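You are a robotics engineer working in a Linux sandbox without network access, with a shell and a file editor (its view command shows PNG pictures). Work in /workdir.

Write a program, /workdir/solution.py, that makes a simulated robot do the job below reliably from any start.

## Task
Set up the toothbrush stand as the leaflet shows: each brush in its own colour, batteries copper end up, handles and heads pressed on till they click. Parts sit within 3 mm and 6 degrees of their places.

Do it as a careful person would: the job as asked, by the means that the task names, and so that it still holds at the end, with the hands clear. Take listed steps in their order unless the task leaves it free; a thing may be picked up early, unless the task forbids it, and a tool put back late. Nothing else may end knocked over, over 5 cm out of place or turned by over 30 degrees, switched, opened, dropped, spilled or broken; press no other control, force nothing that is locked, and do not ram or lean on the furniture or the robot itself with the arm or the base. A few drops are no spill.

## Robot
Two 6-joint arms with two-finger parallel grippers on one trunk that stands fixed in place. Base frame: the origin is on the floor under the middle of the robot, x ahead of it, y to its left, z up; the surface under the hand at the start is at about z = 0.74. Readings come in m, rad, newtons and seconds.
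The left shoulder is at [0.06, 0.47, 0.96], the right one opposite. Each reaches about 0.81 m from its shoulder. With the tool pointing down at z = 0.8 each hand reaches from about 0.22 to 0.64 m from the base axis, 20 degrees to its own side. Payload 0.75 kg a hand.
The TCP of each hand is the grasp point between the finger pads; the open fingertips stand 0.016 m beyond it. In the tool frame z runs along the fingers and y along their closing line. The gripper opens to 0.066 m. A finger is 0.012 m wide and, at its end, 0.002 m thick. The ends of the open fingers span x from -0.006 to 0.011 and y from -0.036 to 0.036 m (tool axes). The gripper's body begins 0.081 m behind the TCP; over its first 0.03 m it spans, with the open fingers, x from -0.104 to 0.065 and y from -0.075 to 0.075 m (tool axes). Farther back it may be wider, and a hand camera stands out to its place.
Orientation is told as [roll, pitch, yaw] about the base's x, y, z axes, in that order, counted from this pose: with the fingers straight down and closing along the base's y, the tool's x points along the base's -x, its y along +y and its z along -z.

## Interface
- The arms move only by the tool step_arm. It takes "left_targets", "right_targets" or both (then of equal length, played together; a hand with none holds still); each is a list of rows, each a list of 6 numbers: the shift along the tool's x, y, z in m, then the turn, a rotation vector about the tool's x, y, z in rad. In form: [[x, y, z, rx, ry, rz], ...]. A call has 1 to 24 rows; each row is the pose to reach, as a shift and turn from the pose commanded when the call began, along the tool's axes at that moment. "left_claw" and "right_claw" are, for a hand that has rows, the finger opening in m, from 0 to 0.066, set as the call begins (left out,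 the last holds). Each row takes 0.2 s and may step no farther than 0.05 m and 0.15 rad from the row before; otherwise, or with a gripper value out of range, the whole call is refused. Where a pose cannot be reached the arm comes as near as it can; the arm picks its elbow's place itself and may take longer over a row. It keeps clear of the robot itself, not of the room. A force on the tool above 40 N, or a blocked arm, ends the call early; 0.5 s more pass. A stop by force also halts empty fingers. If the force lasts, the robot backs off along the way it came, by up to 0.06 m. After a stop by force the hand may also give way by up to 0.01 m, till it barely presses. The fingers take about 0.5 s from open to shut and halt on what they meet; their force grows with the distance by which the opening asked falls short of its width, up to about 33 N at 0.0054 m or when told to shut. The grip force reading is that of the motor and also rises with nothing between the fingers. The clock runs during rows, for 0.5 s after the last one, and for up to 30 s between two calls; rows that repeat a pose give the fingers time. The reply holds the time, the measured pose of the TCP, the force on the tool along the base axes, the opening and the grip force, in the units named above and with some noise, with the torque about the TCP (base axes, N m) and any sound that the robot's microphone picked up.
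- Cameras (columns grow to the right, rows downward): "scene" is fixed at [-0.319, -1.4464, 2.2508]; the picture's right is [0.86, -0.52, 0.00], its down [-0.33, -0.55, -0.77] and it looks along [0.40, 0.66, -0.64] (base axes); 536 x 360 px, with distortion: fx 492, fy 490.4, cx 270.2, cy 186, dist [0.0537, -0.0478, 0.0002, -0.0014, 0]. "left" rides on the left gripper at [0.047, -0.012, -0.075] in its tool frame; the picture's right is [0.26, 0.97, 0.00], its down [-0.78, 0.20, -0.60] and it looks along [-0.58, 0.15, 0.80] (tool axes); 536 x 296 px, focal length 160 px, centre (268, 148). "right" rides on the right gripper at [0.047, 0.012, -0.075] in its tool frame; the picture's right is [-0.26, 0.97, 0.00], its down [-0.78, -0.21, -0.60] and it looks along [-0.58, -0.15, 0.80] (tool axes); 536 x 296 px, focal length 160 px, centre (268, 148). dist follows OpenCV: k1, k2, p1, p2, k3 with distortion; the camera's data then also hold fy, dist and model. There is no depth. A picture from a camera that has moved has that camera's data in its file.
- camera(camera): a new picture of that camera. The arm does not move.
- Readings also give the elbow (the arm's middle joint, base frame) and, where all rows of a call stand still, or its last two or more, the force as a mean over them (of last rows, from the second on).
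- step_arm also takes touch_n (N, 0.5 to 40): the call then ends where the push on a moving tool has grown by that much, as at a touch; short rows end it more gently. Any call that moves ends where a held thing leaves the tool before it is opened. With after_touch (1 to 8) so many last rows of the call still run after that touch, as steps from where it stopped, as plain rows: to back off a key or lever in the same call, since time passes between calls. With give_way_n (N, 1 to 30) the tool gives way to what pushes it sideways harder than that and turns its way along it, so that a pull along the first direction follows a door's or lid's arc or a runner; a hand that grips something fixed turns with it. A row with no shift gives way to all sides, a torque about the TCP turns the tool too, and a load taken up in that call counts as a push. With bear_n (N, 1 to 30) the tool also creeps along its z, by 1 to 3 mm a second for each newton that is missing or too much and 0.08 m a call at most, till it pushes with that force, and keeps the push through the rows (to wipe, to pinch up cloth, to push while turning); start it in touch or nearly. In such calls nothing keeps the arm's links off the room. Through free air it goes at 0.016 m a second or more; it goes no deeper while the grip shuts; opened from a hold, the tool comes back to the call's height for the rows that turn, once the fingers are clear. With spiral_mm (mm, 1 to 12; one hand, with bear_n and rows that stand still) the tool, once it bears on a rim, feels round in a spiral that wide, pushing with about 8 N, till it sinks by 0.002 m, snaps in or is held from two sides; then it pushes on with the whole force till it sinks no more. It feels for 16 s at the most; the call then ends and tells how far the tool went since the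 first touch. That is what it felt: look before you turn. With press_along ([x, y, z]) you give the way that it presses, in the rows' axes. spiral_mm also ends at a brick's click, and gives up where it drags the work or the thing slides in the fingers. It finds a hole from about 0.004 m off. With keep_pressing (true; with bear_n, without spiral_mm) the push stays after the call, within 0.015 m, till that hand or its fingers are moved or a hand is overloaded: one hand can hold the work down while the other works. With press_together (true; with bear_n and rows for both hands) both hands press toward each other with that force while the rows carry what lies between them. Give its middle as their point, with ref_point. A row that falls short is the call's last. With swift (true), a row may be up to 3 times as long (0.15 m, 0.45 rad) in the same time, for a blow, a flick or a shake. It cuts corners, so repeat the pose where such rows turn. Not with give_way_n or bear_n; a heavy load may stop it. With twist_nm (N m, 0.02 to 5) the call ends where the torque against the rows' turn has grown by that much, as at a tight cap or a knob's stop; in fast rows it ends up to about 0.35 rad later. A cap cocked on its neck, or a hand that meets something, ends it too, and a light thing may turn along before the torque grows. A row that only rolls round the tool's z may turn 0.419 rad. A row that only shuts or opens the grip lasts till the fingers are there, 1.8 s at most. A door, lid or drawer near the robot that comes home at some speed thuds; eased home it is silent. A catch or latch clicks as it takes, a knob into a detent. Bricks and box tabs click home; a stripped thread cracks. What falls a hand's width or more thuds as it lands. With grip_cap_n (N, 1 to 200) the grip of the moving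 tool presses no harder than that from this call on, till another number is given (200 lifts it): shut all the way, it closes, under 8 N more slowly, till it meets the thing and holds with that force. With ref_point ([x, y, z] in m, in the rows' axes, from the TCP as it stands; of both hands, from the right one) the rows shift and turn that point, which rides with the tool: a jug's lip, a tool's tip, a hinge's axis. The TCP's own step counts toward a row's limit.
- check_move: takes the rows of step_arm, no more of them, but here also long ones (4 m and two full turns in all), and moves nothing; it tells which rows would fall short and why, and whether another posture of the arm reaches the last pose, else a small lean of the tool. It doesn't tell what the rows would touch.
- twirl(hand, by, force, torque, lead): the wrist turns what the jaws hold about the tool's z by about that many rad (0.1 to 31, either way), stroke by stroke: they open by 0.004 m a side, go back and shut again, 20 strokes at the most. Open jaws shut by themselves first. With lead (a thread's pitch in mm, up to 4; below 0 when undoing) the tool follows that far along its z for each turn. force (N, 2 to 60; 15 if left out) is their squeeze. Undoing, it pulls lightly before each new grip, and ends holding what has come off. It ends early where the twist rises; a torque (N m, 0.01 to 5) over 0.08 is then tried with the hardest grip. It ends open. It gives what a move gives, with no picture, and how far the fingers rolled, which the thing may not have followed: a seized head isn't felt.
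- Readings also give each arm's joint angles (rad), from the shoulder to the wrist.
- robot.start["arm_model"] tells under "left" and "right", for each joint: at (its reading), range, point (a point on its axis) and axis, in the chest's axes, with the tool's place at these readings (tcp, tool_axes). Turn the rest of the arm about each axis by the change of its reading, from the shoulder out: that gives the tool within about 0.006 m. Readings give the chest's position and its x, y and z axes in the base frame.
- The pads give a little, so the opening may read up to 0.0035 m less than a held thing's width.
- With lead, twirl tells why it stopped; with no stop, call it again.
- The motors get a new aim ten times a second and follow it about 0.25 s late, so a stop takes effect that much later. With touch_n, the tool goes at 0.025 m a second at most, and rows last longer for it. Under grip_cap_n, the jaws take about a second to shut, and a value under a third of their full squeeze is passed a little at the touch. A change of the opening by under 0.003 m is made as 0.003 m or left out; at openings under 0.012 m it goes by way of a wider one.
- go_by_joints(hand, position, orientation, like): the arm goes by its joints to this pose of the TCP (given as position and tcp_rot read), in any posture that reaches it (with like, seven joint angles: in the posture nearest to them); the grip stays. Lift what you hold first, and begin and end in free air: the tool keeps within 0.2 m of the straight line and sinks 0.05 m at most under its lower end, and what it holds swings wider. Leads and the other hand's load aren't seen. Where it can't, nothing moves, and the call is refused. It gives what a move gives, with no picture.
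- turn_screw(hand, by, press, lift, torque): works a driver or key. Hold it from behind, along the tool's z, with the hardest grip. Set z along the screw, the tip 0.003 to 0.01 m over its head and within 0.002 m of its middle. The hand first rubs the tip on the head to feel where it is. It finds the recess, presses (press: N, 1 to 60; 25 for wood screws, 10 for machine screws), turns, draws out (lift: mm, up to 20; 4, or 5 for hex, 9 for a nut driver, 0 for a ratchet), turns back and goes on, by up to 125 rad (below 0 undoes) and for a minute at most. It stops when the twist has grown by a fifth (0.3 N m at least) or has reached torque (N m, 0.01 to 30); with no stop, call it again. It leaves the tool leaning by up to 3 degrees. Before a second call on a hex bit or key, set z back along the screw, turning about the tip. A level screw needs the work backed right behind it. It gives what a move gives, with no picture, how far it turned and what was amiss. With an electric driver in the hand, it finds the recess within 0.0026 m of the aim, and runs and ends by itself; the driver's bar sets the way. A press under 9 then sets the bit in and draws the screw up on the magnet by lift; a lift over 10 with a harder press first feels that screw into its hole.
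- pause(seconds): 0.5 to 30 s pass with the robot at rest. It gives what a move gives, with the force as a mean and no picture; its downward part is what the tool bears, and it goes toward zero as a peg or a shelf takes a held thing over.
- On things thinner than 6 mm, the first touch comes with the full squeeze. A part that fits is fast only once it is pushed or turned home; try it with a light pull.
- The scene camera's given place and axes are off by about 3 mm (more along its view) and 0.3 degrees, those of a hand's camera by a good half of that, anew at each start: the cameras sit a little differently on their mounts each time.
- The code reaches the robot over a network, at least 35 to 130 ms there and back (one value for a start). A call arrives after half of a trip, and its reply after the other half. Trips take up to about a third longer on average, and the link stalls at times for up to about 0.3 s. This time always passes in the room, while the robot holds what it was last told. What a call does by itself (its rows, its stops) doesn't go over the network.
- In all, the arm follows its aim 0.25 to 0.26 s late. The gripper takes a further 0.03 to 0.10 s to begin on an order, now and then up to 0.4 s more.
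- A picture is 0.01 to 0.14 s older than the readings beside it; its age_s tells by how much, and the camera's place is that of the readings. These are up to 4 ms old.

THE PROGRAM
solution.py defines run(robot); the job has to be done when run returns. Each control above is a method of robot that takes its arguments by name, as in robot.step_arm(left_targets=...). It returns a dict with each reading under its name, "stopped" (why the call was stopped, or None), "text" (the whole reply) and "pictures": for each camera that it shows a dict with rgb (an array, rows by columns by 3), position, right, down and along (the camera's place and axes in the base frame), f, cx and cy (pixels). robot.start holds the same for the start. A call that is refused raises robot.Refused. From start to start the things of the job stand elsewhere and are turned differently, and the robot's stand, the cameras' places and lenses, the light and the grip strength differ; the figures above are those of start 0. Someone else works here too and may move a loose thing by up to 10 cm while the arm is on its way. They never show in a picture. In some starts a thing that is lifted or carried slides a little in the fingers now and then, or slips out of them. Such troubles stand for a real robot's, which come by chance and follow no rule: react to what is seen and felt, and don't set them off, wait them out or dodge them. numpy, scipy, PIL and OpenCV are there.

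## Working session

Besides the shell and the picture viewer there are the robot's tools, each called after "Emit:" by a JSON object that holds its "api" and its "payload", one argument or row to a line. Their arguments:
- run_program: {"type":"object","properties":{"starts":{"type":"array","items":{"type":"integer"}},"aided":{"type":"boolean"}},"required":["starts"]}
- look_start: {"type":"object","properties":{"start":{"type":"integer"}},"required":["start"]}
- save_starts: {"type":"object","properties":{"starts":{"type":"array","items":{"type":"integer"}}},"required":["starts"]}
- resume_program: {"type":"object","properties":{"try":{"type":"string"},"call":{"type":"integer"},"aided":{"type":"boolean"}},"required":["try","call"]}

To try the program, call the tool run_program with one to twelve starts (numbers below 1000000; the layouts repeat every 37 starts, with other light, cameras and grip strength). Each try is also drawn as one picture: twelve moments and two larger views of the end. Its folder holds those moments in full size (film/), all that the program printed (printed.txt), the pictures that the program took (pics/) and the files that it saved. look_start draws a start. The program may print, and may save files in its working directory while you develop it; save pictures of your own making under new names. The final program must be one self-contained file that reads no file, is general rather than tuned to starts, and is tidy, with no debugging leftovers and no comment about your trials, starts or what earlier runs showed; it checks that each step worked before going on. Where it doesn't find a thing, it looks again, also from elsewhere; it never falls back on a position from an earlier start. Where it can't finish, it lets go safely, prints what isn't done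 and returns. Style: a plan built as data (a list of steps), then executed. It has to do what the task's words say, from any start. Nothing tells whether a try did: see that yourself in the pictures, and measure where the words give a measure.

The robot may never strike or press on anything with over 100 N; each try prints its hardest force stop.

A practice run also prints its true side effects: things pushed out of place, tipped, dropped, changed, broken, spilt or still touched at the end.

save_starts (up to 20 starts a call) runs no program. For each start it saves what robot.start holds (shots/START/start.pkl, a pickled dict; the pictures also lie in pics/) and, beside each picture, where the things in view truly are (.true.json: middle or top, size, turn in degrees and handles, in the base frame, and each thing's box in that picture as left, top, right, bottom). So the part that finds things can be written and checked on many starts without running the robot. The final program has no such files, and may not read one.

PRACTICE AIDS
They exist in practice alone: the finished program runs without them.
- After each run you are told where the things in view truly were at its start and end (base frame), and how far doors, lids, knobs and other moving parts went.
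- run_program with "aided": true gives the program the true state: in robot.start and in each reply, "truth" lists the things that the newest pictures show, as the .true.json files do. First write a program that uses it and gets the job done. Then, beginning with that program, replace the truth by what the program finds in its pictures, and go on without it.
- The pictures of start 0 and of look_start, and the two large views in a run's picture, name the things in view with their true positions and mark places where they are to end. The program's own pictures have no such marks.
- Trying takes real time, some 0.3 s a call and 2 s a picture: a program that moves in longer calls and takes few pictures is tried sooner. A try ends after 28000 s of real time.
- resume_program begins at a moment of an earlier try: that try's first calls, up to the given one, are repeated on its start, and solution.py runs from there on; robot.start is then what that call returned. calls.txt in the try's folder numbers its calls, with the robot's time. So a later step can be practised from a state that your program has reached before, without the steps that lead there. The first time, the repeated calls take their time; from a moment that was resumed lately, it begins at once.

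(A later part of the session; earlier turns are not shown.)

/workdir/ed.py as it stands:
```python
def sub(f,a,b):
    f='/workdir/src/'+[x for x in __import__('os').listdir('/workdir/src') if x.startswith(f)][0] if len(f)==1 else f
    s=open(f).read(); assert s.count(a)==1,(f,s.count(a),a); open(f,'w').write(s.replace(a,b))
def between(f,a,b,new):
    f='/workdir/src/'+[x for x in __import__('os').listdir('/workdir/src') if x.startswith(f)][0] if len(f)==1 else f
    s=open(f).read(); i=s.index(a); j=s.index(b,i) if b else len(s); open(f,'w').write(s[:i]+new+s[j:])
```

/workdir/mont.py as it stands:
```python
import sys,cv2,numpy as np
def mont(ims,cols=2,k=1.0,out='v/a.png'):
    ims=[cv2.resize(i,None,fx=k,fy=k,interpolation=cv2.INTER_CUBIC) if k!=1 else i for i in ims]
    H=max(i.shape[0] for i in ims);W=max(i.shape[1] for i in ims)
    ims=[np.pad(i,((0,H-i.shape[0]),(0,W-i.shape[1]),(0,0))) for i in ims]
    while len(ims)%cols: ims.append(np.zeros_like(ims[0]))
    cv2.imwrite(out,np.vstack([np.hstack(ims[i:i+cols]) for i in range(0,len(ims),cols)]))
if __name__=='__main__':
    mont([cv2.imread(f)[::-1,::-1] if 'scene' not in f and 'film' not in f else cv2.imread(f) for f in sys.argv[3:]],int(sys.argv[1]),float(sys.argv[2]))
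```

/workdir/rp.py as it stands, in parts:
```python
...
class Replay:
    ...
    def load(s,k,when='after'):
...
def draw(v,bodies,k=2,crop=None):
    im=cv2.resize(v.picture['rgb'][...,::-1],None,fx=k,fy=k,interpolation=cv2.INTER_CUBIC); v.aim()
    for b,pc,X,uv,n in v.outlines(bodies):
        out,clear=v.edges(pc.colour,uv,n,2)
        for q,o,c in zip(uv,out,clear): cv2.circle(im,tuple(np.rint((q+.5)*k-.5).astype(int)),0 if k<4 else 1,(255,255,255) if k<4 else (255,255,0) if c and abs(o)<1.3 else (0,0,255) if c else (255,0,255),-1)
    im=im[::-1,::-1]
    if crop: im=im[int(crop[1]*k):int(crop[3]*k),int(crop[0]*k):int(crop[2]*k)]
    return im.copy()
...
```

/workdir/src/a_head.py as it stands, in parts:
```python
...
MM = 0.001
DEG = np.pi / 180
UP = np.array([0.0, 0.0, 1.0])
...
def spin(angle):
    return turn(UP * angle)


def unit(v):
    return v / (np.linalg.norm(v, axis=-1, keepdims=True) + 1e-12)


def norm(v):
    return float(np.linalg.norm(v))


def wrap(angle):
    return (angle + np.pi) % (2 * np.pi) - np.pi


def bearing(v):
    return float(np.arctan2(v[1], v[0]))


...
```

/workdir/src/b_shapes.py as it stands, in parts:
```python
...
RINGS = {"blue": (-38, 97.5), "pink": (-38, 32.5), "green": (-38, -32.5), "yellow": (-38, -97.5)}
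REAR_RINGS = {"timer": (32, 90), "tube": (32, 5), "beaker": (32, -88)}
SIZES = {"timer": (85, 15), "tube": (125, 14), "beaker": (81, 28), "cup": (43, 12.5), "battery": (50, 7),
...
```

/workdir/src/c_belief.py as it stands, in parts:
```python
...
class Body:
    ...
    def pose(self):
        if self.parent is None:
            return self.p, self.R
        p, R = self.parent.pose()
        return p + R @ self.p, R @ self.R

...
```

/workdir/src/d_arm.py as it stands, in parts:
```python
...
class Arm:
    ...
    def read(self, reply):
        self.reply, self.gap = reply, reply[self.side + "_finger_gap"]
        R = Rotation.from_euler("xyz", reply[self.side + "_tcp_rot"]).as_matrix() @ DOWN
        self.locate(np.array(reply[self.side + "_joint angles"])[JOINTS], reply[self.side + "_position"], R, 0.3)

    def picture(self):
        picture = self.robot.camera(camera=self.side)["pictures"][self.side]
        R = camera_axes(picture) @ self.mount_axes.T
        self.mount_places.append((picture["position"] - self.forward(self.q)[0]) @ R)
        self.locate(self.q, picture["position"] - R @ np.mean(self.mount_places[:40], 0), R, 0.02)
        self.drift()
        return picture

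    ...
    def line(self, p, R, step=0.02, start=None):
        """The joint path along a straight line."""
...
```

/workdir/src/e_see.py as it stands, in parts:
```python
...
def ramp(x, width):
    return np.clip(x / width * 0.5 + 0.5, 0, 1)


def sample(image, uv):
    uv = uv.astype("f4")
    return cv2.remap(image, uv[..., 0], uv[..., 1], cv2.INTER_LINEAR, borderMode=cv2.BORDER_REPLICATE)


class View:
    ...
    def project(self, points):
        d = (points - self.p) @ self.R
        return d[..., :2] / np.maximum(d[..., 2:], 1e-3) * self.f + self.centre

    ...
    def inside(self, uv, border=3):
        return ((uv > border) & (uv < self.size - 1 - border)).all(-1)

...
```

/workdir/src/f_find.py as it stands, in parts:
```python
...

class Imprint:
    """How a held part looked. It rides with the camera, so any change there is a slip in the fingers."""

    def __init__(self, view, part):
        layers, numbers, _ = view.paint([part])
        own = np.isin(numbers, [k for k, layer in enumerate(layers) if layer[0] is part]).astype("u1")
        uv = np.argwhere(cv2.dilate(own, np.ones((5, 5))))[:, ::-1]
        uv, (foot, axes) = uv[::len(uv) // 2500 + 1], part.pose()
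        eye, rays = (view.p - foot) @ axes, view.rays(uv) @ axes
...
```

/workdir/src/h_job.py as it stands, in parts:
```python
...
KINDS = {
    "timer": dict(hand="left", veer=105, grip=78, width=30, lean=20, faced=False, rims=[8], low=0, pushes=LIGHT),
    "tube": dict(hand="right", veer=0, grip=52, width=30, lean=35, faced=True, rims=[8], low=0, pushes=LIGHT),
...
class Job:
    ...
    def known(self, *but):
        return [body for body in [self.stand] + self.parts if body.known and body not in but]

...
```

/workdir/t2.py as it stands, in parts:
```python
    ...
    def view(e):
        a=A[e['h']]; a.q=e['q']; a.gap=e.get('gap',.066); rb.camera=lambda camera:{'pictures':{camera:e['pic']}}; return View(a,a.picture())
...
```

View /workdir/v/a.png

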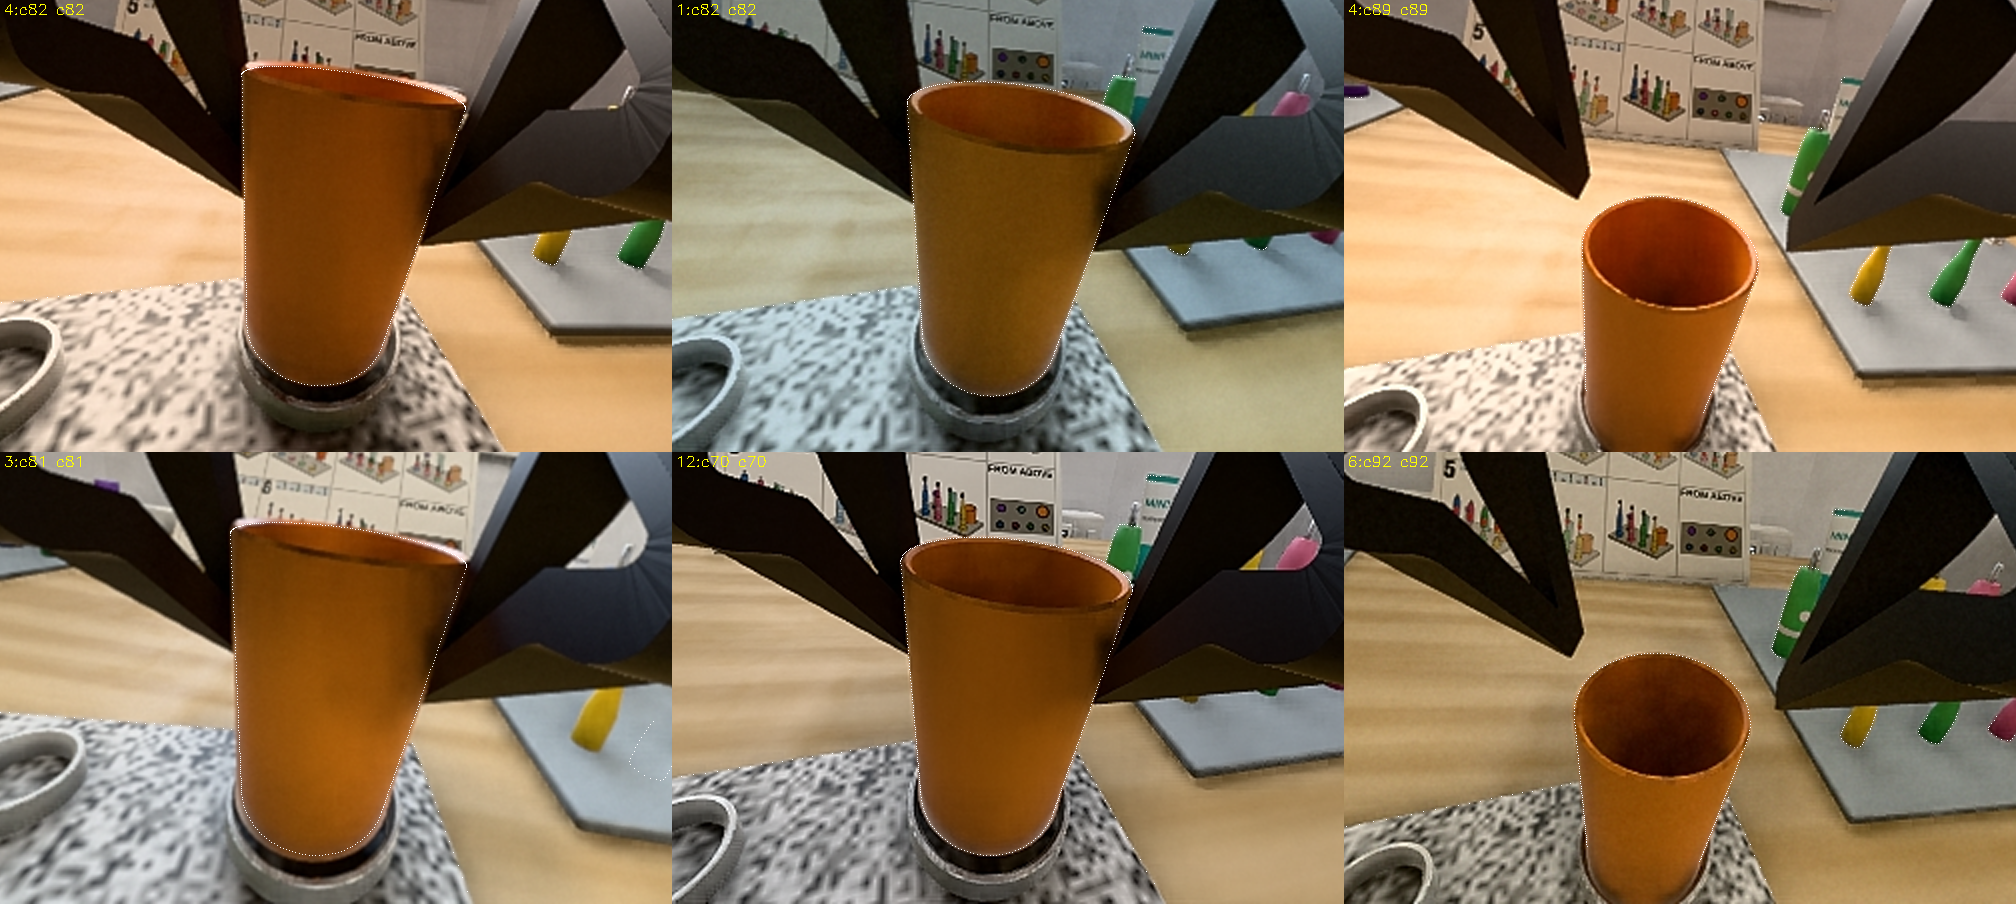

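```bash
cd /workdir; cat > u1.py <<'E'
from rp import *
k=6; xs=np.arange(-68,68,1/k); ys=np.arange(135,-135,-1/k)
Y,X=np.meshgrid(ys,xs[::-1])
ims=[]
for z in (24,):
  acc=0;cnt=0
  for s in (1,3,4,6,7,10,11,12):
    R=Replay('020_start%d'%s)
    end=[int(n.split()[0]) for n in R.L['notes'] if '== fit beaker' in n][0]
    for i,sn in enumerate(R.L['snaps']):
        if sn['call']>end: break
        v=R.load(i); st=R.job.stand
        if st.match<0.75 or np.linalg.norm(v.p-st.p)>0.27 or st.shown<150: continue
        P=st.p+np.stack([X,Y,z+0*X],-1)*MM@st.R.T; uv=v.project(P)
        m=(v.inside(uv)&(sample(cv2.dilate(v.fingers,np.ones((25,25))),uv)==0))[...,None]
        g=sample(v.rgb,uv); g=g/np.mean(g[m[...,0]])
        acc=acc+g*m; cnt=cnt+m
  im=np.clip(acc/np.maximum(cnt,1)*130,0,255).astype('u1')[...,::-1].copy(); print(cnt.max())
  f=lambda x,y:(int((135-y)*k*16),int((68-x)*k*16))
  for (x,y),r in (((32,90),18.5),((32,5),18.5),((32,-88),28.5)):
    cv2.circle(im,f(x,y),int(r*k*16),(0,0,255),1,cv2.LINE_AA,4); cv2.circle(im,f(x,y),32,(0,0,255),-1,cv2.LINE_AA,4)
  ims.append(im)
mont(ims,1)
E
python3 u1.py
```

```text
82
```

View /workdir/v/a.png

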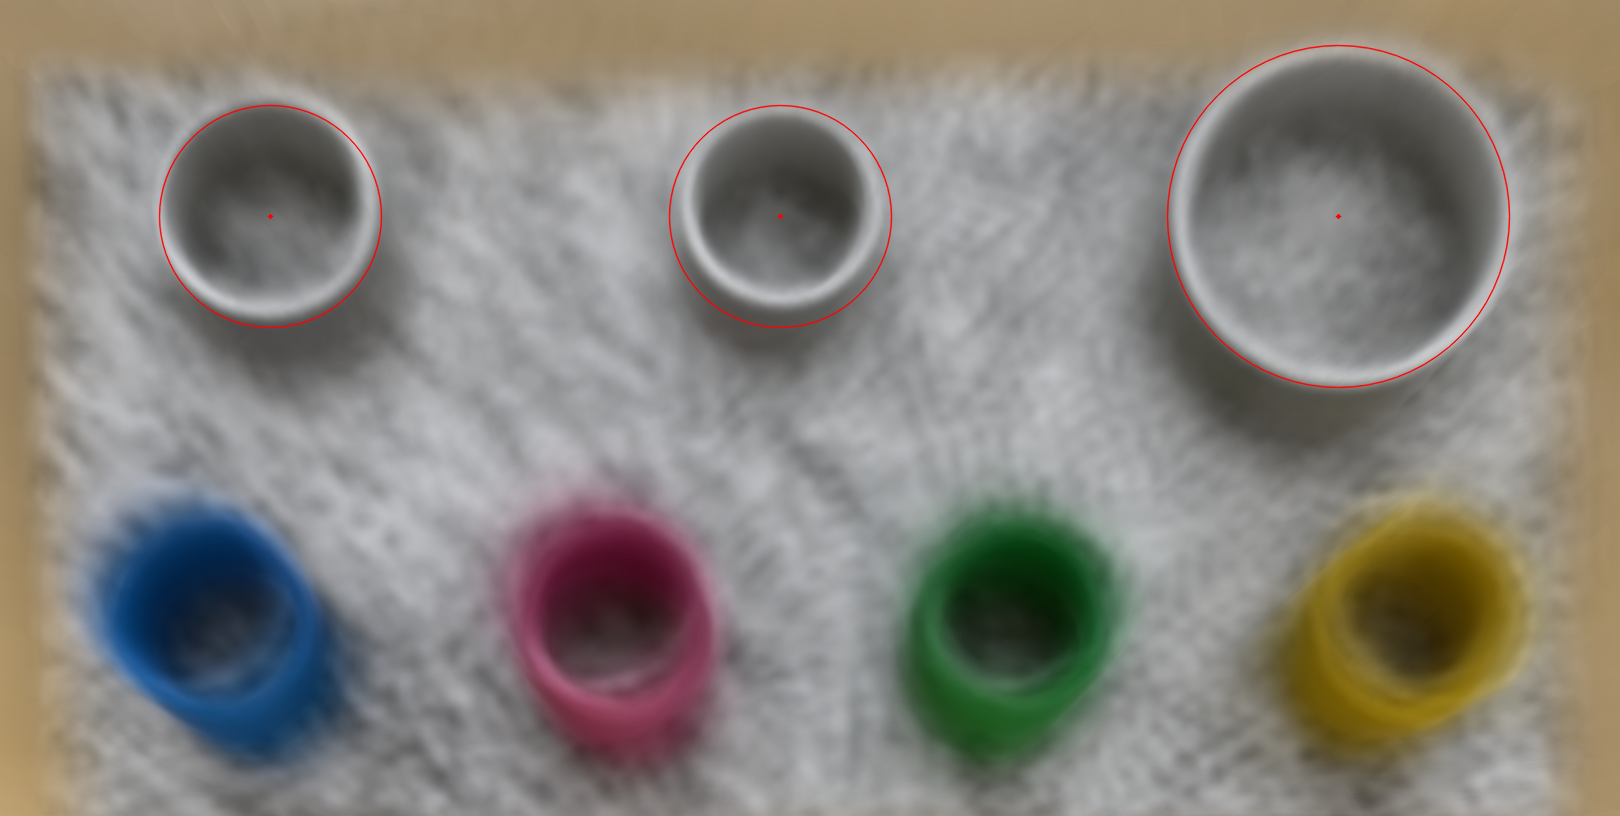

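```bash
cd /workdir; cat > u2.py <<'E'
from rp import *
rows={k:[] for k in REAR_RINGS}
for b,s in [('020',s) for s in (1,3,4,6,7,10,11,12)]+[('018',s) for s in range(1,7)]:
    R=Replay('%s_start%d'%(b,s))
    for kind,r in (('timer',17.3),('tube',15.7),('beaker',26.8)):
      end=[int(n.split()[0]) for n in R.L['notes'] if '== fit '+kind in n][0]
      for i,sn in enumerate(R.L['snaps']):
        if sn['call']>end: break
        v=R.load(i); st=R.job.stand; c=np.array([*REAR_RINGS[kind],24.])
        eye=(v.p-st.p)@st.R*1e3-c
        if st.match<0.7 or np.linalg.norm(eye)>260 or st.shown<120: continue
        a=np.linspace(0,2*np.pi,60); d=np.stack(np.meshgrid(np.arange(-7,7,.25),np.arange(-7,7,.25),0),-1).reshape(-1,1,3)
        def g(rr): 
            uv=v.project(st.p+(c+d+np.c_[rr*np.cos(a),rr*np.sin(a),0*a])*MM@st.R.T); return sample(v.rgb.mean(2),uv),(v.inside(uv)&(sample(v.fingers,uv)==0)).all()
        (m,ok),(n,_)=g(r),g(r-2.6)
        if not ok: continue
        sc=np.minimum(m-n,.15).mean(1); rows[kind].append(np.r_[d[sc.argmax(),0,:2],eye[:2]/eye[2]])
for kind,A in rows.items():
    A=np.array(A); n=len(A); M=np.r_[np.c_[np.ones(n),np.zeros(n),-A[:,2]],np.c_[np.zeros(n),np.ones(n),-A[:,3]]]; y=np.r_[A[:,0],A[:,1]]
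    w=np.ones(2*n)
    for _ in range(6): x=np.linalg.lstsq(M*w[:,None],y*w,rcond=None)[0]; e=y-M@x; w=1/np.sqrt(1+(e/.7)**2)
    print(kind,n,x.round(2),np.median(abs(e)).round(2),A[:,2:].mean(0).round(2),A[:,2:].std(0).round(2))
E
python3 u2.py
```

```text
timer 46 [-0.14 -0.1   2.04] 0.25 [-1.06 -0.39] [0.31 0.43]
tube 81 [-0.18 -0.3   2.19] 0.32 [-1.35 -0.03] [0.38 0.39]
beaker 55 [-1.91  0.12  1.79] 0.27 [-1.21  0.38] [0.43 0.59]
```

```bash
cd /workdir; python3 - <<'E'
from ed import *
sub('b','"beaker": (32, -88)','"beaker": (30, -88)')
s=open('src/h_job.py').read().replace('rims=[8]','rims=[10]'); open('src/h_job.py','w').write(s)
E
cat > u3.py <<'E'
"average unwarp of held fronts"
from rp import *
ims=[]
for kind in ('head','handle'):
  acc=0;cnt=0
  for b,s in [('020',s) for s in (1,6,10,11,12)]:
    R=Replay('%s_start%d'%(b,s))
    for i,sn in enumerate(R.L['snaps']):
        if sn['call']<370: continue
        st=sn['after']['bodies']; held=[k for k,x in enumerate(st[:-2]) if x[2]=='right']
        if not held or R.job.parts[held[0]-1].kind!=kind: continue
        v=R.load(i); part=v.arm.held; p,A=part.pose(); k=30
        if kind=='head':
            Y,Z=np.meshgrid(np.arange(8,-8,-1/k),np.arange(77,54,-1/k)); P=np.stack([-11.3+0*Y,Y,Z],-1)
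        else:
            if abs(wrap(bearing((v.p-p)@A)-np.pi))>35*DEG: continue
            Y,Z=np.meshgrid(np.arange(10,-10,-1/k),np.arange(58,35,-1/k)); P=np.stack([-12.4*np.cos(Y/12.4),12.4*np.sin(Y/12.4),Z],-1)
        g=sample(v.rgb.min(2),v.project(p+P*MM@A.T)); acc=acc+g/np.percentile(g,95); cnt+=1
  im=cv2.cvtColor(np.clip(acc/cnt*220,0,255).astype('u1'),cv2.COLOR_GRAY2BGR); print(cnt)
  for z in range(int(Z.min())+1,int(Z.max())+1): y=int((Z.max()-z)*k); cv2.line(im,(0,y),(15,y),(0,0,255)); cv2.putText(im,str(z),(17,y+4),0,.4,(0,255,255))
  for u in range(int(Y.min())+1,int(Y.max())+1): x=int((Y.max()-u)*k); cv2.line(im,(x,0),(x,15),(0,0,255)); cv2.putText(im,str(u),(x-5,28),0,.4,(0,255,255))
  ims.append(im)
mont(ims,2)
E
python3 u3.py
```

```text
80
79
```

View /workdir/v/a.png

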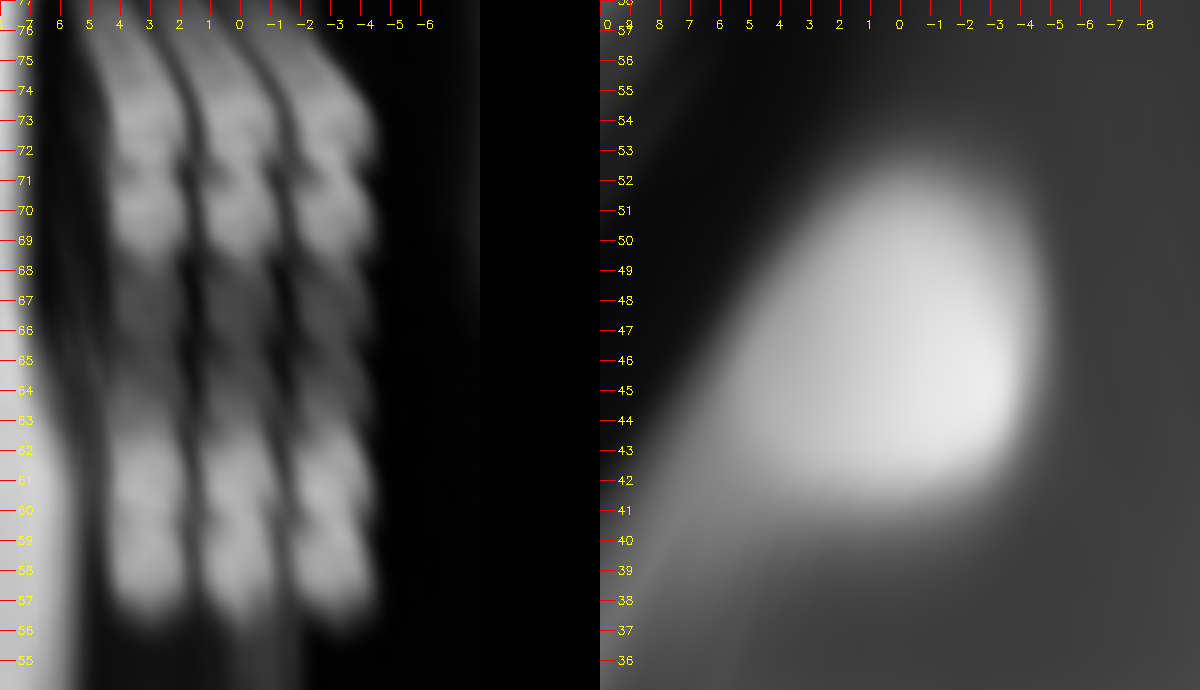

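```bash
cd /workdir; python3 - <<'E'
from ed import *
s=open('src/b_shapes.py').read()
s=s.rstrip('\n')+'''


def front_of(kind):
    """Points on a head's tufts or round a handle's button, their normals, and how pale each is."""
    if kind == "head":
        y, z = np.mgrid[-4.5:4.6:0.75, 56.1:75:0.725].reshape(2, -1)
        tufts = np.hypot((y + 1.5) % 3 - 1.5, (z - 56.85) % 2.9 - 1.45) < 1.2
        pale = tufts * (abs(z - 65.55) < 8.7) * np.where(abs(z - 65.55) < 2.9, 0.45, 1)
        return np.c_[0 * y - 11.3, y, z] * MM, np.tile([-1, 0, 0], (len(y), 1)), pale
    y, z = np.mgrid[-8:8.1:0.8, 39:55:1.1].reshape(2, -1)
    normals = np.c_[-np.cos(y / 12.7), np.sin(y / 12.7), 0 * y]
    return (normals * 12.7 + np.outer(z, UP)) * MM, normals, 1.0 * (np.hypot(y / 4.5, (z - 46.3) / 5.2) < 1)
'''
open('src/b_shapes.py','w').write(s)
sub('f','class Imprint:','''def search_front(view, part):
    """The turn about its axis that brings a part's front to where a view has it, as (score, turn)."""
    (p, R), (points, normals, pale), image = part.pose(), front_of(part.kind), view.rgb.min(2)
    rises, best = np.arange(-2, 2.1, 0.5)[:, None, None] * MM * R[:, 2], (0, 0)
    for angle in np.arange(-180, 180) * DEG:
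        axes = R @ spin(angle)
        shown = (unit(view.p - p - points @ axes.T) * (normals @ axes.T)).sum(1) > 0.1
        if shown.mean() > 0.6:
            values = sample(image, view.project(p + points[shown] @ axes.T + rises))
            scores = unit(values - values.mean(1, keepdims=True)) @ unit(pale[shown] - pale[shown].mean())
            best = max(best, (scores.max(), angle))
    return best


class Imprint:''')
E
cat > u4.py <<'E'
from rp import *
for b,s in [(sys.argv[1],s) for s in map(int,sys.argv[2:])]:
    R=Replay('%s_start%d'%(b,s)); last=None; line=''
    for i,sn in enumerate(R.L['snaps']):
        st=sn['after']['bodies']; held=[k for k,x in enumerate(st[:-2]) if x[2]=='right']
        if not held or R.job.parts[held[0]-1].kind not in('head','handle'): continue
        v=R.load(i); part=v.arm.held; sc,a=search_front(v,part); p,A=part.pose()
        if part is not last: line+='\n  %s %s(%d)'%(s,part.name,wrap(bearing((v.p-p)@A)-np.pi)/DEG); last=part
        line+=' %d/%+d'%(sc*100,round(a/DEG))
    print(line,end='')
E
time python3 u4.py 020 1 3 6 7 10 11 12
```

```text
  1 blue handle(2) 86/+0 86/+0 86/+0 87/-1 87/-1
  1 pink handle(32) 72/-3 74/-3 70/-3 69/-3
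  1 green handle(31) 79/-1 78/-1 77/-1 78/-1
  1 yellow handle(29) 76/-2 76/-2 75/-2 74/-2 74/-2
  1 blue head(-14) 70/+0 69/+1 74/-1 73/-2
  1 pink head(-15) 72/-1 70/-1 69/-2 67/-2
  1 green head(-18) 85/-1 88/-1 80/-4 79/-4
  1 yellow head(-16) 78/+0 83/+0 78/-1 78/+0
  3 blue handle(3) 87/-2 87/-3 83/-2 85/-2
  3 pink handle(34) 70/-3 69/-2 71/-2 70/-1
  3 green handle(33) 76/-2 76/+0 74/-5 75/-5
  3 yellow handle(32) 76/-3 76/-3 76/-3 76/-3
  3 blue head(-11) 70/+2 68/+2 55/+27 63/+28
  3 pink head(-12) 68/-2 68/-2 60/-2 63/-2
  3 green head(-10) 56/-1 61/-1 59/-2 59/-2
  3 yellow head(-14) 76/-2 77/-2 80/-3 76/-3
  6 blue handle(2) 87/+0 86/+0 87/+0 87/-1
  6 pink handle(31) 76/+1 75/+2 75/+2 75/+1 74/+0
  6 green handle(29) 84/+3 82/+3 79/+1 79/+0 80/+0
  6 yellow handle(29) 74/-1 77/-2 80/-2 80/-2 80/-2
  6 blue head(-14) 75/-1 75/-2 65/-1 73/-2
  6 pink head(-15) 81/+1 87/+1 80/+0 84/-1
  6 green head(-17) 85/+0 85/+0 88/-2 82/-2
  6 yellow head(-18) 90/-1 86/-1 79/-3 85/-3
  7 blue handle(4) 89/+1 89/+1 88/+1 88/+1 88/+1 89/+1 88/+1 88/+1 88/+1
  7 pink handle(33) 70/-2 71/-2 70/-2 68/-3
  7 green handle(32) 81/+0 83/+0 81/+0 80/-1
  7 yellow handle(32) 80/+0 78/+0 81/-11 78/-11
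  7 blue head(-12) 76/+1 77/+1 80/+1 25/-52 21/-51 25/-50 27/+55 27/+55
  7 pink head(-14) 82/+0 83/+0 70/-1 67/-1
  7 green head(-13) 84/+0 85/+0 61/+0 60/-1
  7 yellow head(-16) 79/+0 83/-1 76/-3 71/-3
  10 blue handle(2) 86/+0 86/+1 88/+1 87/+1
  10 pink handle(30) 68/+2 71/+2 74/-1 74/-1
  10 green handle(30) 81/-1 81/-1 80/-1 80/-1
  10 yellow handle(30) 74/-2 76/+0 77/-2 76/-1
  10 blue head(-14) 81/+1 82/+0 82/-1 83/+0
  10 pink head(-17) 87/-1 85/-1 83/-2 81/-3
  10 green head(-15) 80/+0 82/+0 78/-1 84/-1
  10 yellow head(-17) 84/+0 84/+0 81/-2 82/-3
  11 blue handle(5) 87/+1 88/+1 88/+4 88/+4
  11 pink handle(33) 74/+2 73/+3 74/+1 74/+3
  11 green handle(34) 79/+2 79/+2 79/-1 79/-1
  11 yellow handle(32) 80/-1 80/-1 82/-1 82/-1
  11 blue head(-11) 72/+2 73/+2 76/+1 75/+1
  11 pink head(-15) 86/+0 86/+0 84/-1 84/-2
  11 green head(-13) 82/+1 75/+1 77/+0 81/+0
  11 yellow head(-12) 79/+0 79/+0 81/-1 85/-1
  12 blue handle(3) 89/+0 88/+0 89/+0 89/+0
  12 pink handle(-16) 86/+0 86/+0 82/+1 83/+1
  12 green handle(31) 84/+5 83/+6 83/+4 84/+4 84/+4
  12 yellow handle(29) 82/+5 83/+6 87/+5 87/+5
  12 blue head(-13) 63/+1 68/+1 57/+1 61/+1
  12 pink head(-12) 65/+2 68/+2 63/+2 63/+1
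  12 green head(-13) 56/+1 59/+2 67/+1 66/+0
  12 yellow head(-16) 81/+1 79/+1 78/+0 81/-1
real	0m10.217s
user	0m10.276s
sys	0m0.172s
```

```bash
cd /workdir; ls runs/020_start7 ; cat runs/020_start7/printed.txt | head; python3 - <<'E'
import pickle
L=pickle.load(open('/workdir/runs/020_start7/log.pkl','rb'))
print([t['name'] for t in L['end']])
for c in range(len(L['calls'])-1,470,-1):
    T=L['calls'][c][2].get('truth',[])
    n=[t['name'] for t in T]
    if any('yellow' in x and ('head' in x or 'handle' in x) for x in n) and any('stand' in x for x in n): print(c,n)
print(len(L['calls']))
E
python3 - <<'E'
from rp import *
R=Replay('020_start7'); ims=[]
for c in (507,510,517):
    k=[i for i,sn in enumerate(R.L['snaps']) if sn['call']<=c][-1]; v=R.load(k)
    im=np.clip((v.picture['rgb'][::-1,::-1,::-1][30:130,220:320]/255.)**.6*255,0,255).astype('u1'); ims.append(im)
mont(ims,3,5)
E
```

```text
calls.txt
film
film.png
log.pkl
notes.txt
pics
printed.txt
solution.py
Trouble in fit head blue - a pose is out of the right arm's reach
['toothbrush stand', 'sand timer', 'mint toothpaste tube', 'rinsing beaker', 'battery cup', 'toothbrush battery', 'battery cup', 'toothbrush battery', 'battery cup', 'toothbrush battery', 'battery cup', 'toothbrush battery', 'brush handle', 'brush head', 'brush handle', 'brush head']
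602
```

View /workdir/v/a.png

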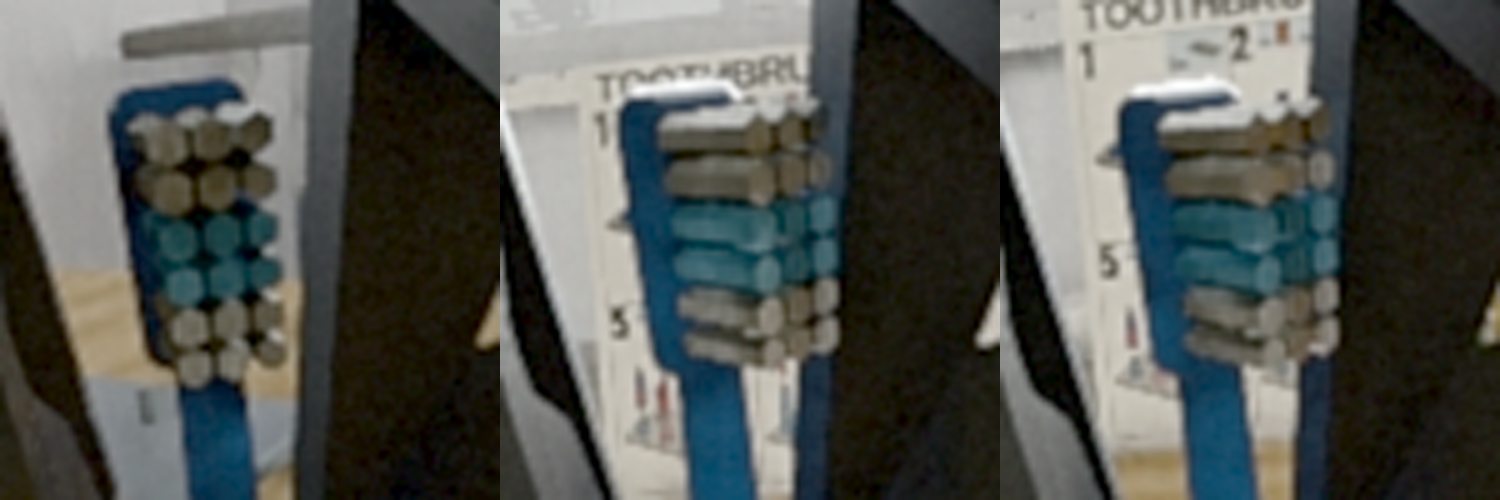

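```bash
cd /workdir; python3 - <<'E'
from ed import *
s=open('src/b_shapes.py').read()
i=s.index('def front_of')
s=s[:i]+'''def front_of(kind):
    """Points on a head's tufts or round a handle's button, their normals, and how pale each is."""
    if kind == "handle":
        y, z = np.mgrid[-8:8.1:0.8, 39:55:1.1].reshape(2, -1)
        normals = np.c_[-np.cos(y / 12.7), np.sin(y / 12.7), 0 * y]
        return (normals * 12.7 + np.outer(z, UP)) * MM, normals, 1.0 * (np.hypot(y / 4.5, (z - 46.3) / 5.2) < 1)
    y, z = np.mgrid[-3.75:3.8:0.75, 57.58:73.6:0.725].reshape(2, -1)
    row, tint = (z - 56.85) % 2.9 - 1.45, np.where(abs(z - 65.55) < 2.9, 0.45, 1)
    points = [np.c_[0 * y - 11.3, y, z]] + [np.c_[0.7 * y - 7, 0 * y + side, z] for side in (4, -4)]
    pale = [tint * (np.hypot((y + 1.5) % 3 - 1.5, row) < 1.2)] + [tint * np.where(abs(row) < 1, 0.9, 0.3)] * 2
    return np.vstack(points) * MM, np.repeat([(-1, 0, 0), (0, 1, 0), (0, -1, 0)], len(y), 0), np.concatenate(pale)
'''
open('src/b_shapes.py','w').write(s)
sub('f','''> 0.1
        if shown.mean() > 0.6:''','''> (0.1 if part.kind == "handle" else 0.35)
        if shown.sum() > 190:''')
E
python3 u4.py 020 1 3 7 12 | grep head; python3 u4.py 018 1 2 5 
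```

```text
  1 blue head(-14) 78/+0 80/+1 87/-1 86/-2
  1 pink head(-15) 82/-1 80/-1 85/-2 81/-2
  1 green head(-18) 87/-1 89/-1 82/-4 80/-4
  1 yellow head(-16) 80/+1 86/+1 85/-1 85/+0
  3 blue head(-11) 77/+2 77/+2 40/+44 42/-161
  3 pink head(-12) 80/-2 79/-1 77/-2 81/-2
  3 green head(-10) 74/-1 78/-1 76/-2 74/-2
  3 yellow head(-14) 79/-2 81/-2 84/-3 79/-3
  7 blue head(-12) 78/+1 81/+1 85/+1 36/-131 46/-14 52/+28 46/+71 48/+110
  7 pink head(-14) 78/+0 82/+0 87/-1 81/-1
  7 green head(-13) 84/+0 90/+0 84/+0 78/+0
  7 yellow head(-16) 77/+0 84/-1 78/-3 72/-3
  12 blue head(-13) 78/+1 82/+1 79/+1 78/+1
  12 pink head(-12) 78/+2 81/+2 76/+2 78/+1
  12 green head(-13) 74/+1 78/+2 82/+1 77/+0
  12 yellow head(-16) 84/+1 85/+1 82/+0 86/-1

  1 blue handle(2) 87/-1 86/+0 85/+0 86/+0 85/+1
  1 pink handle(32) 72/+0 70/+0 71/+1 71/+2 72/+3
  1 green handle(32) 78/+1 76/+0 75/+3 73/+3 73/+2
  1 yellow handle(31) 76/-2 75/+2 75/+2 75/+2 74/+1
  1 blue head(-12) 71/+9 74/+8 75/+8 75/+8 80/+4
  1 pink head(-16) 78/+3 77/+3 80/+3 78/+3 77/+2
  1 green head(-16) 83/+2 76/+2 77/+2 77/+2 76/+2
  2 blue handle(4) 89/+1 89/+1 88/+1 88/+1 87/+2
  2 pink handle(-16) 81/+1 82/+1 83/+0 81/+1 81/+1 80/+1 81/+0 80/+1 83/+0 81/+0 82/+1 82/+1 80/+1 80/+1
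  2 green handle(30) 81/+3 83/+1 83/+1 82/+0 81/+1
  2 yellow handle(30) 84/+0 83/-1 83/-1 83/-1 81/-1
  2 blue head(-14) 83/+0 89/+1 93/+1 92/+1 93/+1
  2 pink head(-15) 83/+0 81/+0 87/+1 88/+1 88/+0
  2 green head(-16) 85/+1 82/+2 87/+3 87/+3 86/+3
  2 yellow head(-16) 89/-1 90/-1 88/-1 88/-1 87/-1
  5 blue handle(-13) 85/+1 82/+2 82/+0 82/+2 82/+2
  5 pink handle(-14) 84/+3 82/+2 82/+2 82/+3 82/+3
  5 green handle(30) 79/-2 78/+0 78/-2 76/-2 77/-2
  5 yellow handle(32) 86/+6 86/+7 86/+6 86/+4 86/+4 86/+3 87/+4
  5 blue head(-13) 76/-1 48/-2 65/-2 66/-2 78/-2
  5 pink head(-17) 43/-104 34/+36 31/+36 32/+36 38/-3
  5 green head(-16) 86/+0 84/+0 88/+0 89/+0 89/+0
```

```bash
cd /workdir; cat > u5.py <<'E'
from rp import *
cases=[]
for b,s,cs in (('020',3,(464,467,471,490,515)),('020',7,(497,507,510,514,517)),('020',12,(470,490,510)),('018',5,None)):
    R=Replay('%s_start%d'%(b,s))
    for i,sn in enumerate(R.L['snaps']):
        st=sn['after']['bodies']; held=[k for k,x in enumerate(st[:-2]) if x[2]=='right']
        if not held or R.job.parts[held[0]-1].kind!='head': continue
        if cs and not any(c==sn['call'] for c in cs): continue
        if not cs and R.job.parts[held[0]-1].colour=='green': continue
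        v=R.load(i); cases.append((b,s,sn['call'],v,v.arm.held.pose()))
def run(v,pose,ymax,img,dz=2,lim=75):
    p,R=pose; y,z=np.mgrid[-ymax:ymax+.1:0.5, 57.1:74.1:0.4833].reshape(2,-1)
    row,tint=(z-56.85)%2.9-1.45,np.where(abs(z-65.55)<2.9,.45,1)
    pale=tint*ramp(1.25-np.hypot((y+1.5)%3-1.5,row),.25); P=np.c_[0*y-11.3,y,z]*MM
    rises=np.arange(-dz,dz+.1,.33)[:,None,None]*MM*R[:,2]; out=[]
    for a in range(-lim,lim+1):
        val=sample(img,v.project(p+P@(R@spin(a*DEG)).T+rises)); sc=unit(val-val.mean(1,keepdims=True))@unit(pale-pale.mean()); out.append((sc.max(),a,sc.argmax()))
    best=max(out); sec=max(o for o in out if abs(o[1]-best[1])>7)
    return '%d/%+d/%d(%d)'%(best[0]*100,best[1],best[2],sec[0]*100)
for b,s,c,v,pose in cases:
    m=v.rgb.min(2); lg=np.log(m+.03); r=v.rgb[...,0].copy()
    print(b,s,c,*[run(v,pose,ym,im).ljust(16) for ym,im in((3.5,m),(3.5,lg),(4,lg),(3.5,np.log(r+.03)),(3.5,np.log(v.rgb.mean(2)+.03)))])
ims=[np.clip((v.picture['rgb'][::-1,::-1,::-1][30:160,220:320]/255.)**.6*255,0,255).astype('u1') for b,s,c,v,pose in cases[1:3]+cases[-9:-1:2]]
mont(ims,6,3)
E
python3 u5.py
```

```text
020 3 464 79/+3/4(43)      75/+3/4(27)      73/+3/4(23)      76/+3/4(28)      77/+3/4(27)     
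020 3 467 60/+27/7(40)     57/+27/7(35)     56/+27/7(34)     58/+27/7(35)     49/+27/7(31)    
020 3 471 67/+28/6(39)     63/+28/6(31)     63/+28/6(31)     65/+28/6(31)     59/+28/6(32)    
020 3 490 77/-1/3(51)      72/-1/3(39)      70/-1/3(35)      72/-1/3(52)      73/-1/3(38)     
020 3 515 75/-1/5(49)      72/-1/5(47)      70/-1/5(41)      73/-1/5(52)      73/-1/5(46)     
020 7 507 42/-15/4(40)     53/+0/5(46)      45/+0/5(37)      59/+0/5(47)      52/+0/5(42)     
020 7 510 37/+69/4(32)     46/+28/7(39)     46/+28/7(37)     50/+28/7(39)     39/+28/7(31)    
020 7 514 40/+69/4(34)     48/+29/6(38)     48/+29/6(35)     55/+29/6(40)     44/+29/6(28)    
020 7 517 39/+69/4(33)     45/+29/6(39)     45/+29/6(35)     52/+29/6(39)     40/+29/6(30)    
018 5 482 79/-1/12(56)     75/-1/12(44)     72/-1/12(39)     74/-1/12(44)     76/-1/12(48)    
018 5 485 55/-2/12(51)     53/-2/12(46)     49/-2/12(39)     53/-2/12(45)     47/-2/12(42)    
018 5 489 68/-2/12(56)     64/-2/12(50)     61/-2/12(42)     64/-2/12(50)     61/-2/12(46)    
018 5 491 70/-2/12(57)     65/-2/12(51)     62/-2/12(43)     66/-2/12(51)     62/-2/12(47)    
018 5 495 83/-2/12(57)     78/-2/12(53)     75/-2/12(47)     77/-2/12(52)     76/-2/12(49)    
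018 5 511 31/-8/9(28)      29/-59/12(28)    26/-8/9(25)      32/-8/9(31)      29/-59/12(26)   
018 5 513 28/-8/9(25)      26/-8/9(21)      24/-7/9(19)      31/-23/10(30)    24/-23/10(24)   
018 5 517 27/-7/10(25)     24/-8/10(20)     22/-8/10(17)     31/-23/11(29)    23/-23/10(21)   
018 5 519 31/-7/10(27)     27/-8/10(21)     25/-7/10(19)     31/-8/10(31)     25/-23/10(24)   
018 5 524 40/-4/12(39)     36/-4/12(29)     32/-4/12(23)     40/-19/12(37)    30/-19/12(27)   
```

View /workdir/v/a.png

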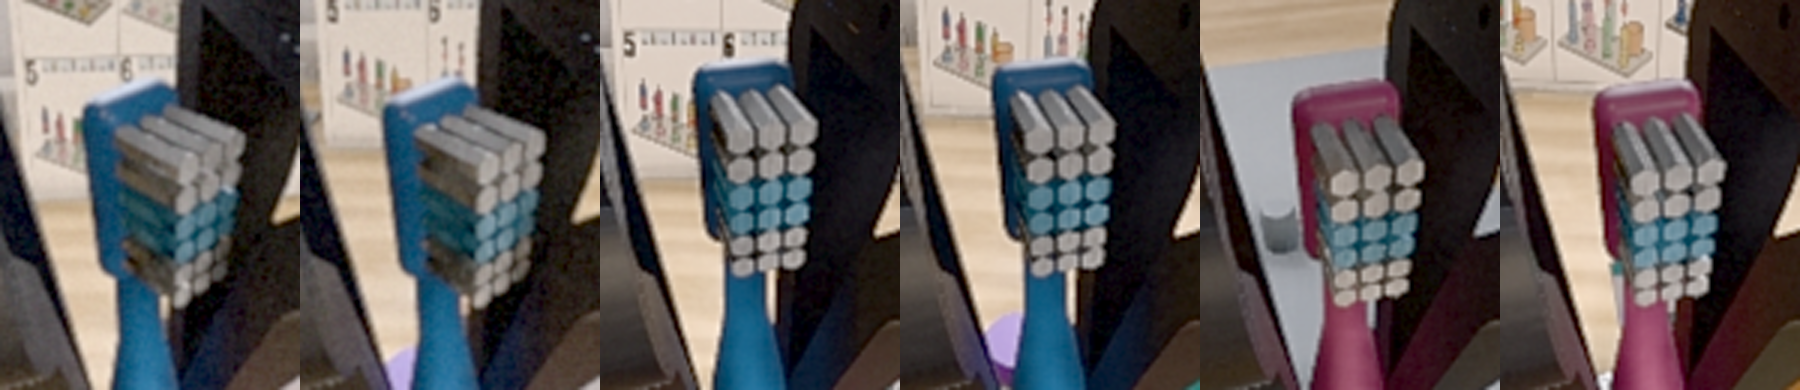

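```bash
cd /workdir; python3 - <<'E'
s=open('u5.py').read()
s=s[:s.index('def run')]+'''
def run(v,pose,tintv,img,rowwise,dz=3,lim=75):
    p,R=pose; y,z=np.mgrid[-3.5:3.6:0.5, 57.1:74.1:0.4833].reshape(2,-1)
    row,tint=(z-56.85)%2.9-1.45,np.where(abs(z-65.55)<2.9,tintv,1)
    pale=tint*ramp(1.25-np.hypot((y+1.5)%3-1.5,row),.25); P=np.c_[0*y-11.3,y,z]*MM
    rises=np.arange(-dz,dz+.1,.33)[:,None,None]*MM*R[:,2]; out=[]
    def c(x):
        if rowwise: x=x.reshape(-1,15,len(y)//15); return (x-x.mean(1,keepdims=True)).reshape(len(x),-1)
        return x-x.mean(-1,keepdims=True)
    for a in range(-lim,lim+1):
        val=sample(img,v.project(p+P@(R@spin(a*DEG)).T+rises)); sc=unit(c(val))@unit(c(pale).ravel()); out.append((sc.max(),a,sc.argmax()))
    best=max(out); sec=max(o for o in out if abs(o[1]-best[1])>7)
    return '%d/%+d/%d(%d)'%(best[0]*100,best[1],best[2],sec[0]*100)
for b,s,c,v,pose in cases:
    m=v.rgb.min(2); lg=np.log(m+.03); hp=lambda x,k:x-cv2.GaussianBlur(x,(0,0),k)
    print(b,s,c,*[run(v,pose,*a).ljust(16) for a in((.45,lg,0),(.6,hp(lg,5),0),(.8,hp(lg,3),0),(1,hp(lg,2),0),(1,lg,1))])
'''
open('u5.py','w').write(s)
E
python3 u5.py
```

```text
020 3 464 75/+3/7(28)      69/+3/7(31)      72/+3/7(35)      69/+3/7(34)      79/+3/7(32)     
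020 3 467 57/+27/10(35)    68/+27/10(39)    71/+27/10(42)    71/+27/10(41)    46/+27/10(28)   
020 3 471 64/+28/9(31)     70/+28/9(41)     72/+28/9(46)     71/+28/9(47)     53/+28/9(28)    
020 3 490 72/-1/6(39)      72/-1/6(38)      74/-1/6(43)      71/-1/6(42)      75/-1/7(39)     
020 3 515 72/-1/8(47)      70/-1/8(43)      72/-1/8(43)      68/-1/8(42)      74/-1/9(44)     
020 7 507 53/+0/8(46)      49/+1/8(37)      46/+1/7(35)      41/+0/7(33)      56/+1/7(36)     
020 7 510 46/+28/10(39)    41/+28/10(34)    45/+28/10(36)    48/+28/10(33)    43/+28/10(32)   
020 7 514 48/+29/9(38)     40/+29/9(30)     44/+29/9(32)     47/+29/9(30)     44/+29/9(31)    
020 7 517 45/+29/10(38)    36/+29/10(33)    39/+29/9(35)     42/+28/0(33)     42/+29/9(32)    
018 5 482 75/-1/15(44)     75/-1/15(46)     75/-1/15(51)     70/-1/15(51)     75/-1/15(44)    
018 5 485 77/-2/17(52)     76/-2/17(52)     77/-2/17(53)     73/-2/17(51)     74/-2/17(50)    
018 5 489 76/-2/16(51)     76/-2/16(50)     77/-2/16(52)     73/-2/16(51)     75/-2/16(47)    
018 5 491 77/-2/16(52)     76/-2/16(51)     78/-2/16(52)     73/-2/16(51)     75/-2/16(48)    
018 5 495 78/-2/15(53)     76/-2/15(52)     77/-2/15(53)     73/-2/15(49)     78/-2/14(51)    
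018 5 511 36/-8/18(32)     47/-8/12(41)     55/-8/12(52)     55/+7/12(55)     50/-8/18(44)    
018 5 513 29/-22/18(26)    47/-8/12(38)     56/-8/12(50)     56/-8/12(53)     47/-22/2(46)    
018 5 517 27/-23/18(24)    44/-8/13(36)     54/-8/13(48)     54/-8/13(50)     43/-8/13(43)    
018 5 519 29/-23/18(27)    45/-8/13(39)     54/-7/12(50)     54/-7/13(53)     48/-22/5(44)    
018 5 524 79/-3/18(38)     76/-3/18(42)     77/-3/18(46)     73/-3/18(46)     74/-3/18(35)    
```

```bash
cd /workdir; for s in 1 6 11 12; do grep -E "tube|held" runs/020_start$s/notes.txt | sed -n '/== fit tube/,/placed tube/p' | tr '\n' '|' | cut -c1-420; echo; done; python3 - <<'E'
from rp import *
ims=[]
for s in (1,11,12):
    R=Replay('020_start%d'%s); c=[int(n.split()[0]) for n in R.L['notes'] if 'placed tube' in n][0]
    k=[i for i,sn in enumerate(R.L['snaps']) if sn['call']<=c][-1]
    for kk in (k-1,k):
        v=R.load(kk); ims.append(draw(v,R.job.known(),2,(150,20,386,296)))
mont(ims,6,.7)
E
```

```text
115 == fit tube None|116 grip tube [9.8, 0.0, 0.0, 20.0]|119 expect tube 0.828 0.813|122 expect tube 0.759 0.763|124 expect tube 0.665 0.584|128 held [17.8, 0.8, 55.4] 17.1 0.614|130 held [17.4, 0.9, 55.4] 16.7 0.731|134    snap 53 poor: tube 0.44/184|134 held [17.3, 1.0, 55.4] 16.6 0.438|141 expect tube 0.95 0.831|141 placed tube [31.9, 4.5, 15.6] 0.95|

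115 == fit tube None|116 grip tube [8.3, 0.0, 0.0, 20.0]|119 expect tube 0.84 0.854|122    snap 46 poor: tube 0.20/221|122 expect tube 0.2 0.382|122 TROUBLE the tube is not where it was|128 located tube 0.54 [0.633, -0.283, 0.748] (np.float64(0.4492801827805807), array([ 0.62457607, -0.28853757,  0.758     ]), array([0.76604444, 0.64278761, 0.        ]))|128 grip tube [8.4, 0.0, 0.0, 15.0]|130 expect tube 0.793 0.848

98 == fit tube None|99 grip tube [9.7, 0.0, 0.0, 20.0]|102 expect tube 0.903 0.85|105    snap 43 poor: tube 0.23/229|105 expect tube 0.235 0.422|105 TROUBLE the tube is not where it was|111 located tube 0.55 [0.639, -0.28, 0.748] (np.float64(0.4352820096639814), array([ 0.6305843 , -0.28553074,  0.758     ]), array([0.76604444, 0.64278761, 0.        ]))|111 grip tube [8.4, 0.0, 0.0, 20.0]|113 expect tube 0.889 0.845|

101 == fit tube None|102 grip tube [9.9, 0.0, 0.0, 20.0]|105 expect tube 0.822 0.82|108 expect tube 0.873 0.806|110 expect tube 0.764 0.712|114 held [22.9, -1.0, 55.5] 19.7 0.668|116 held [23.0, -0.9, 55.4] 19.9 0.492|120 held [23.3, -0.8, 55.3] 20.2 0.491|123    snap 48 poor: tube 0.43/189|123 held [23.0, -1.0, 55.2] 19.9 0.431|130 expect tube 0.981 0.83|130 placed tube [32.0, 5.6, 15.5] 0.981|
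```

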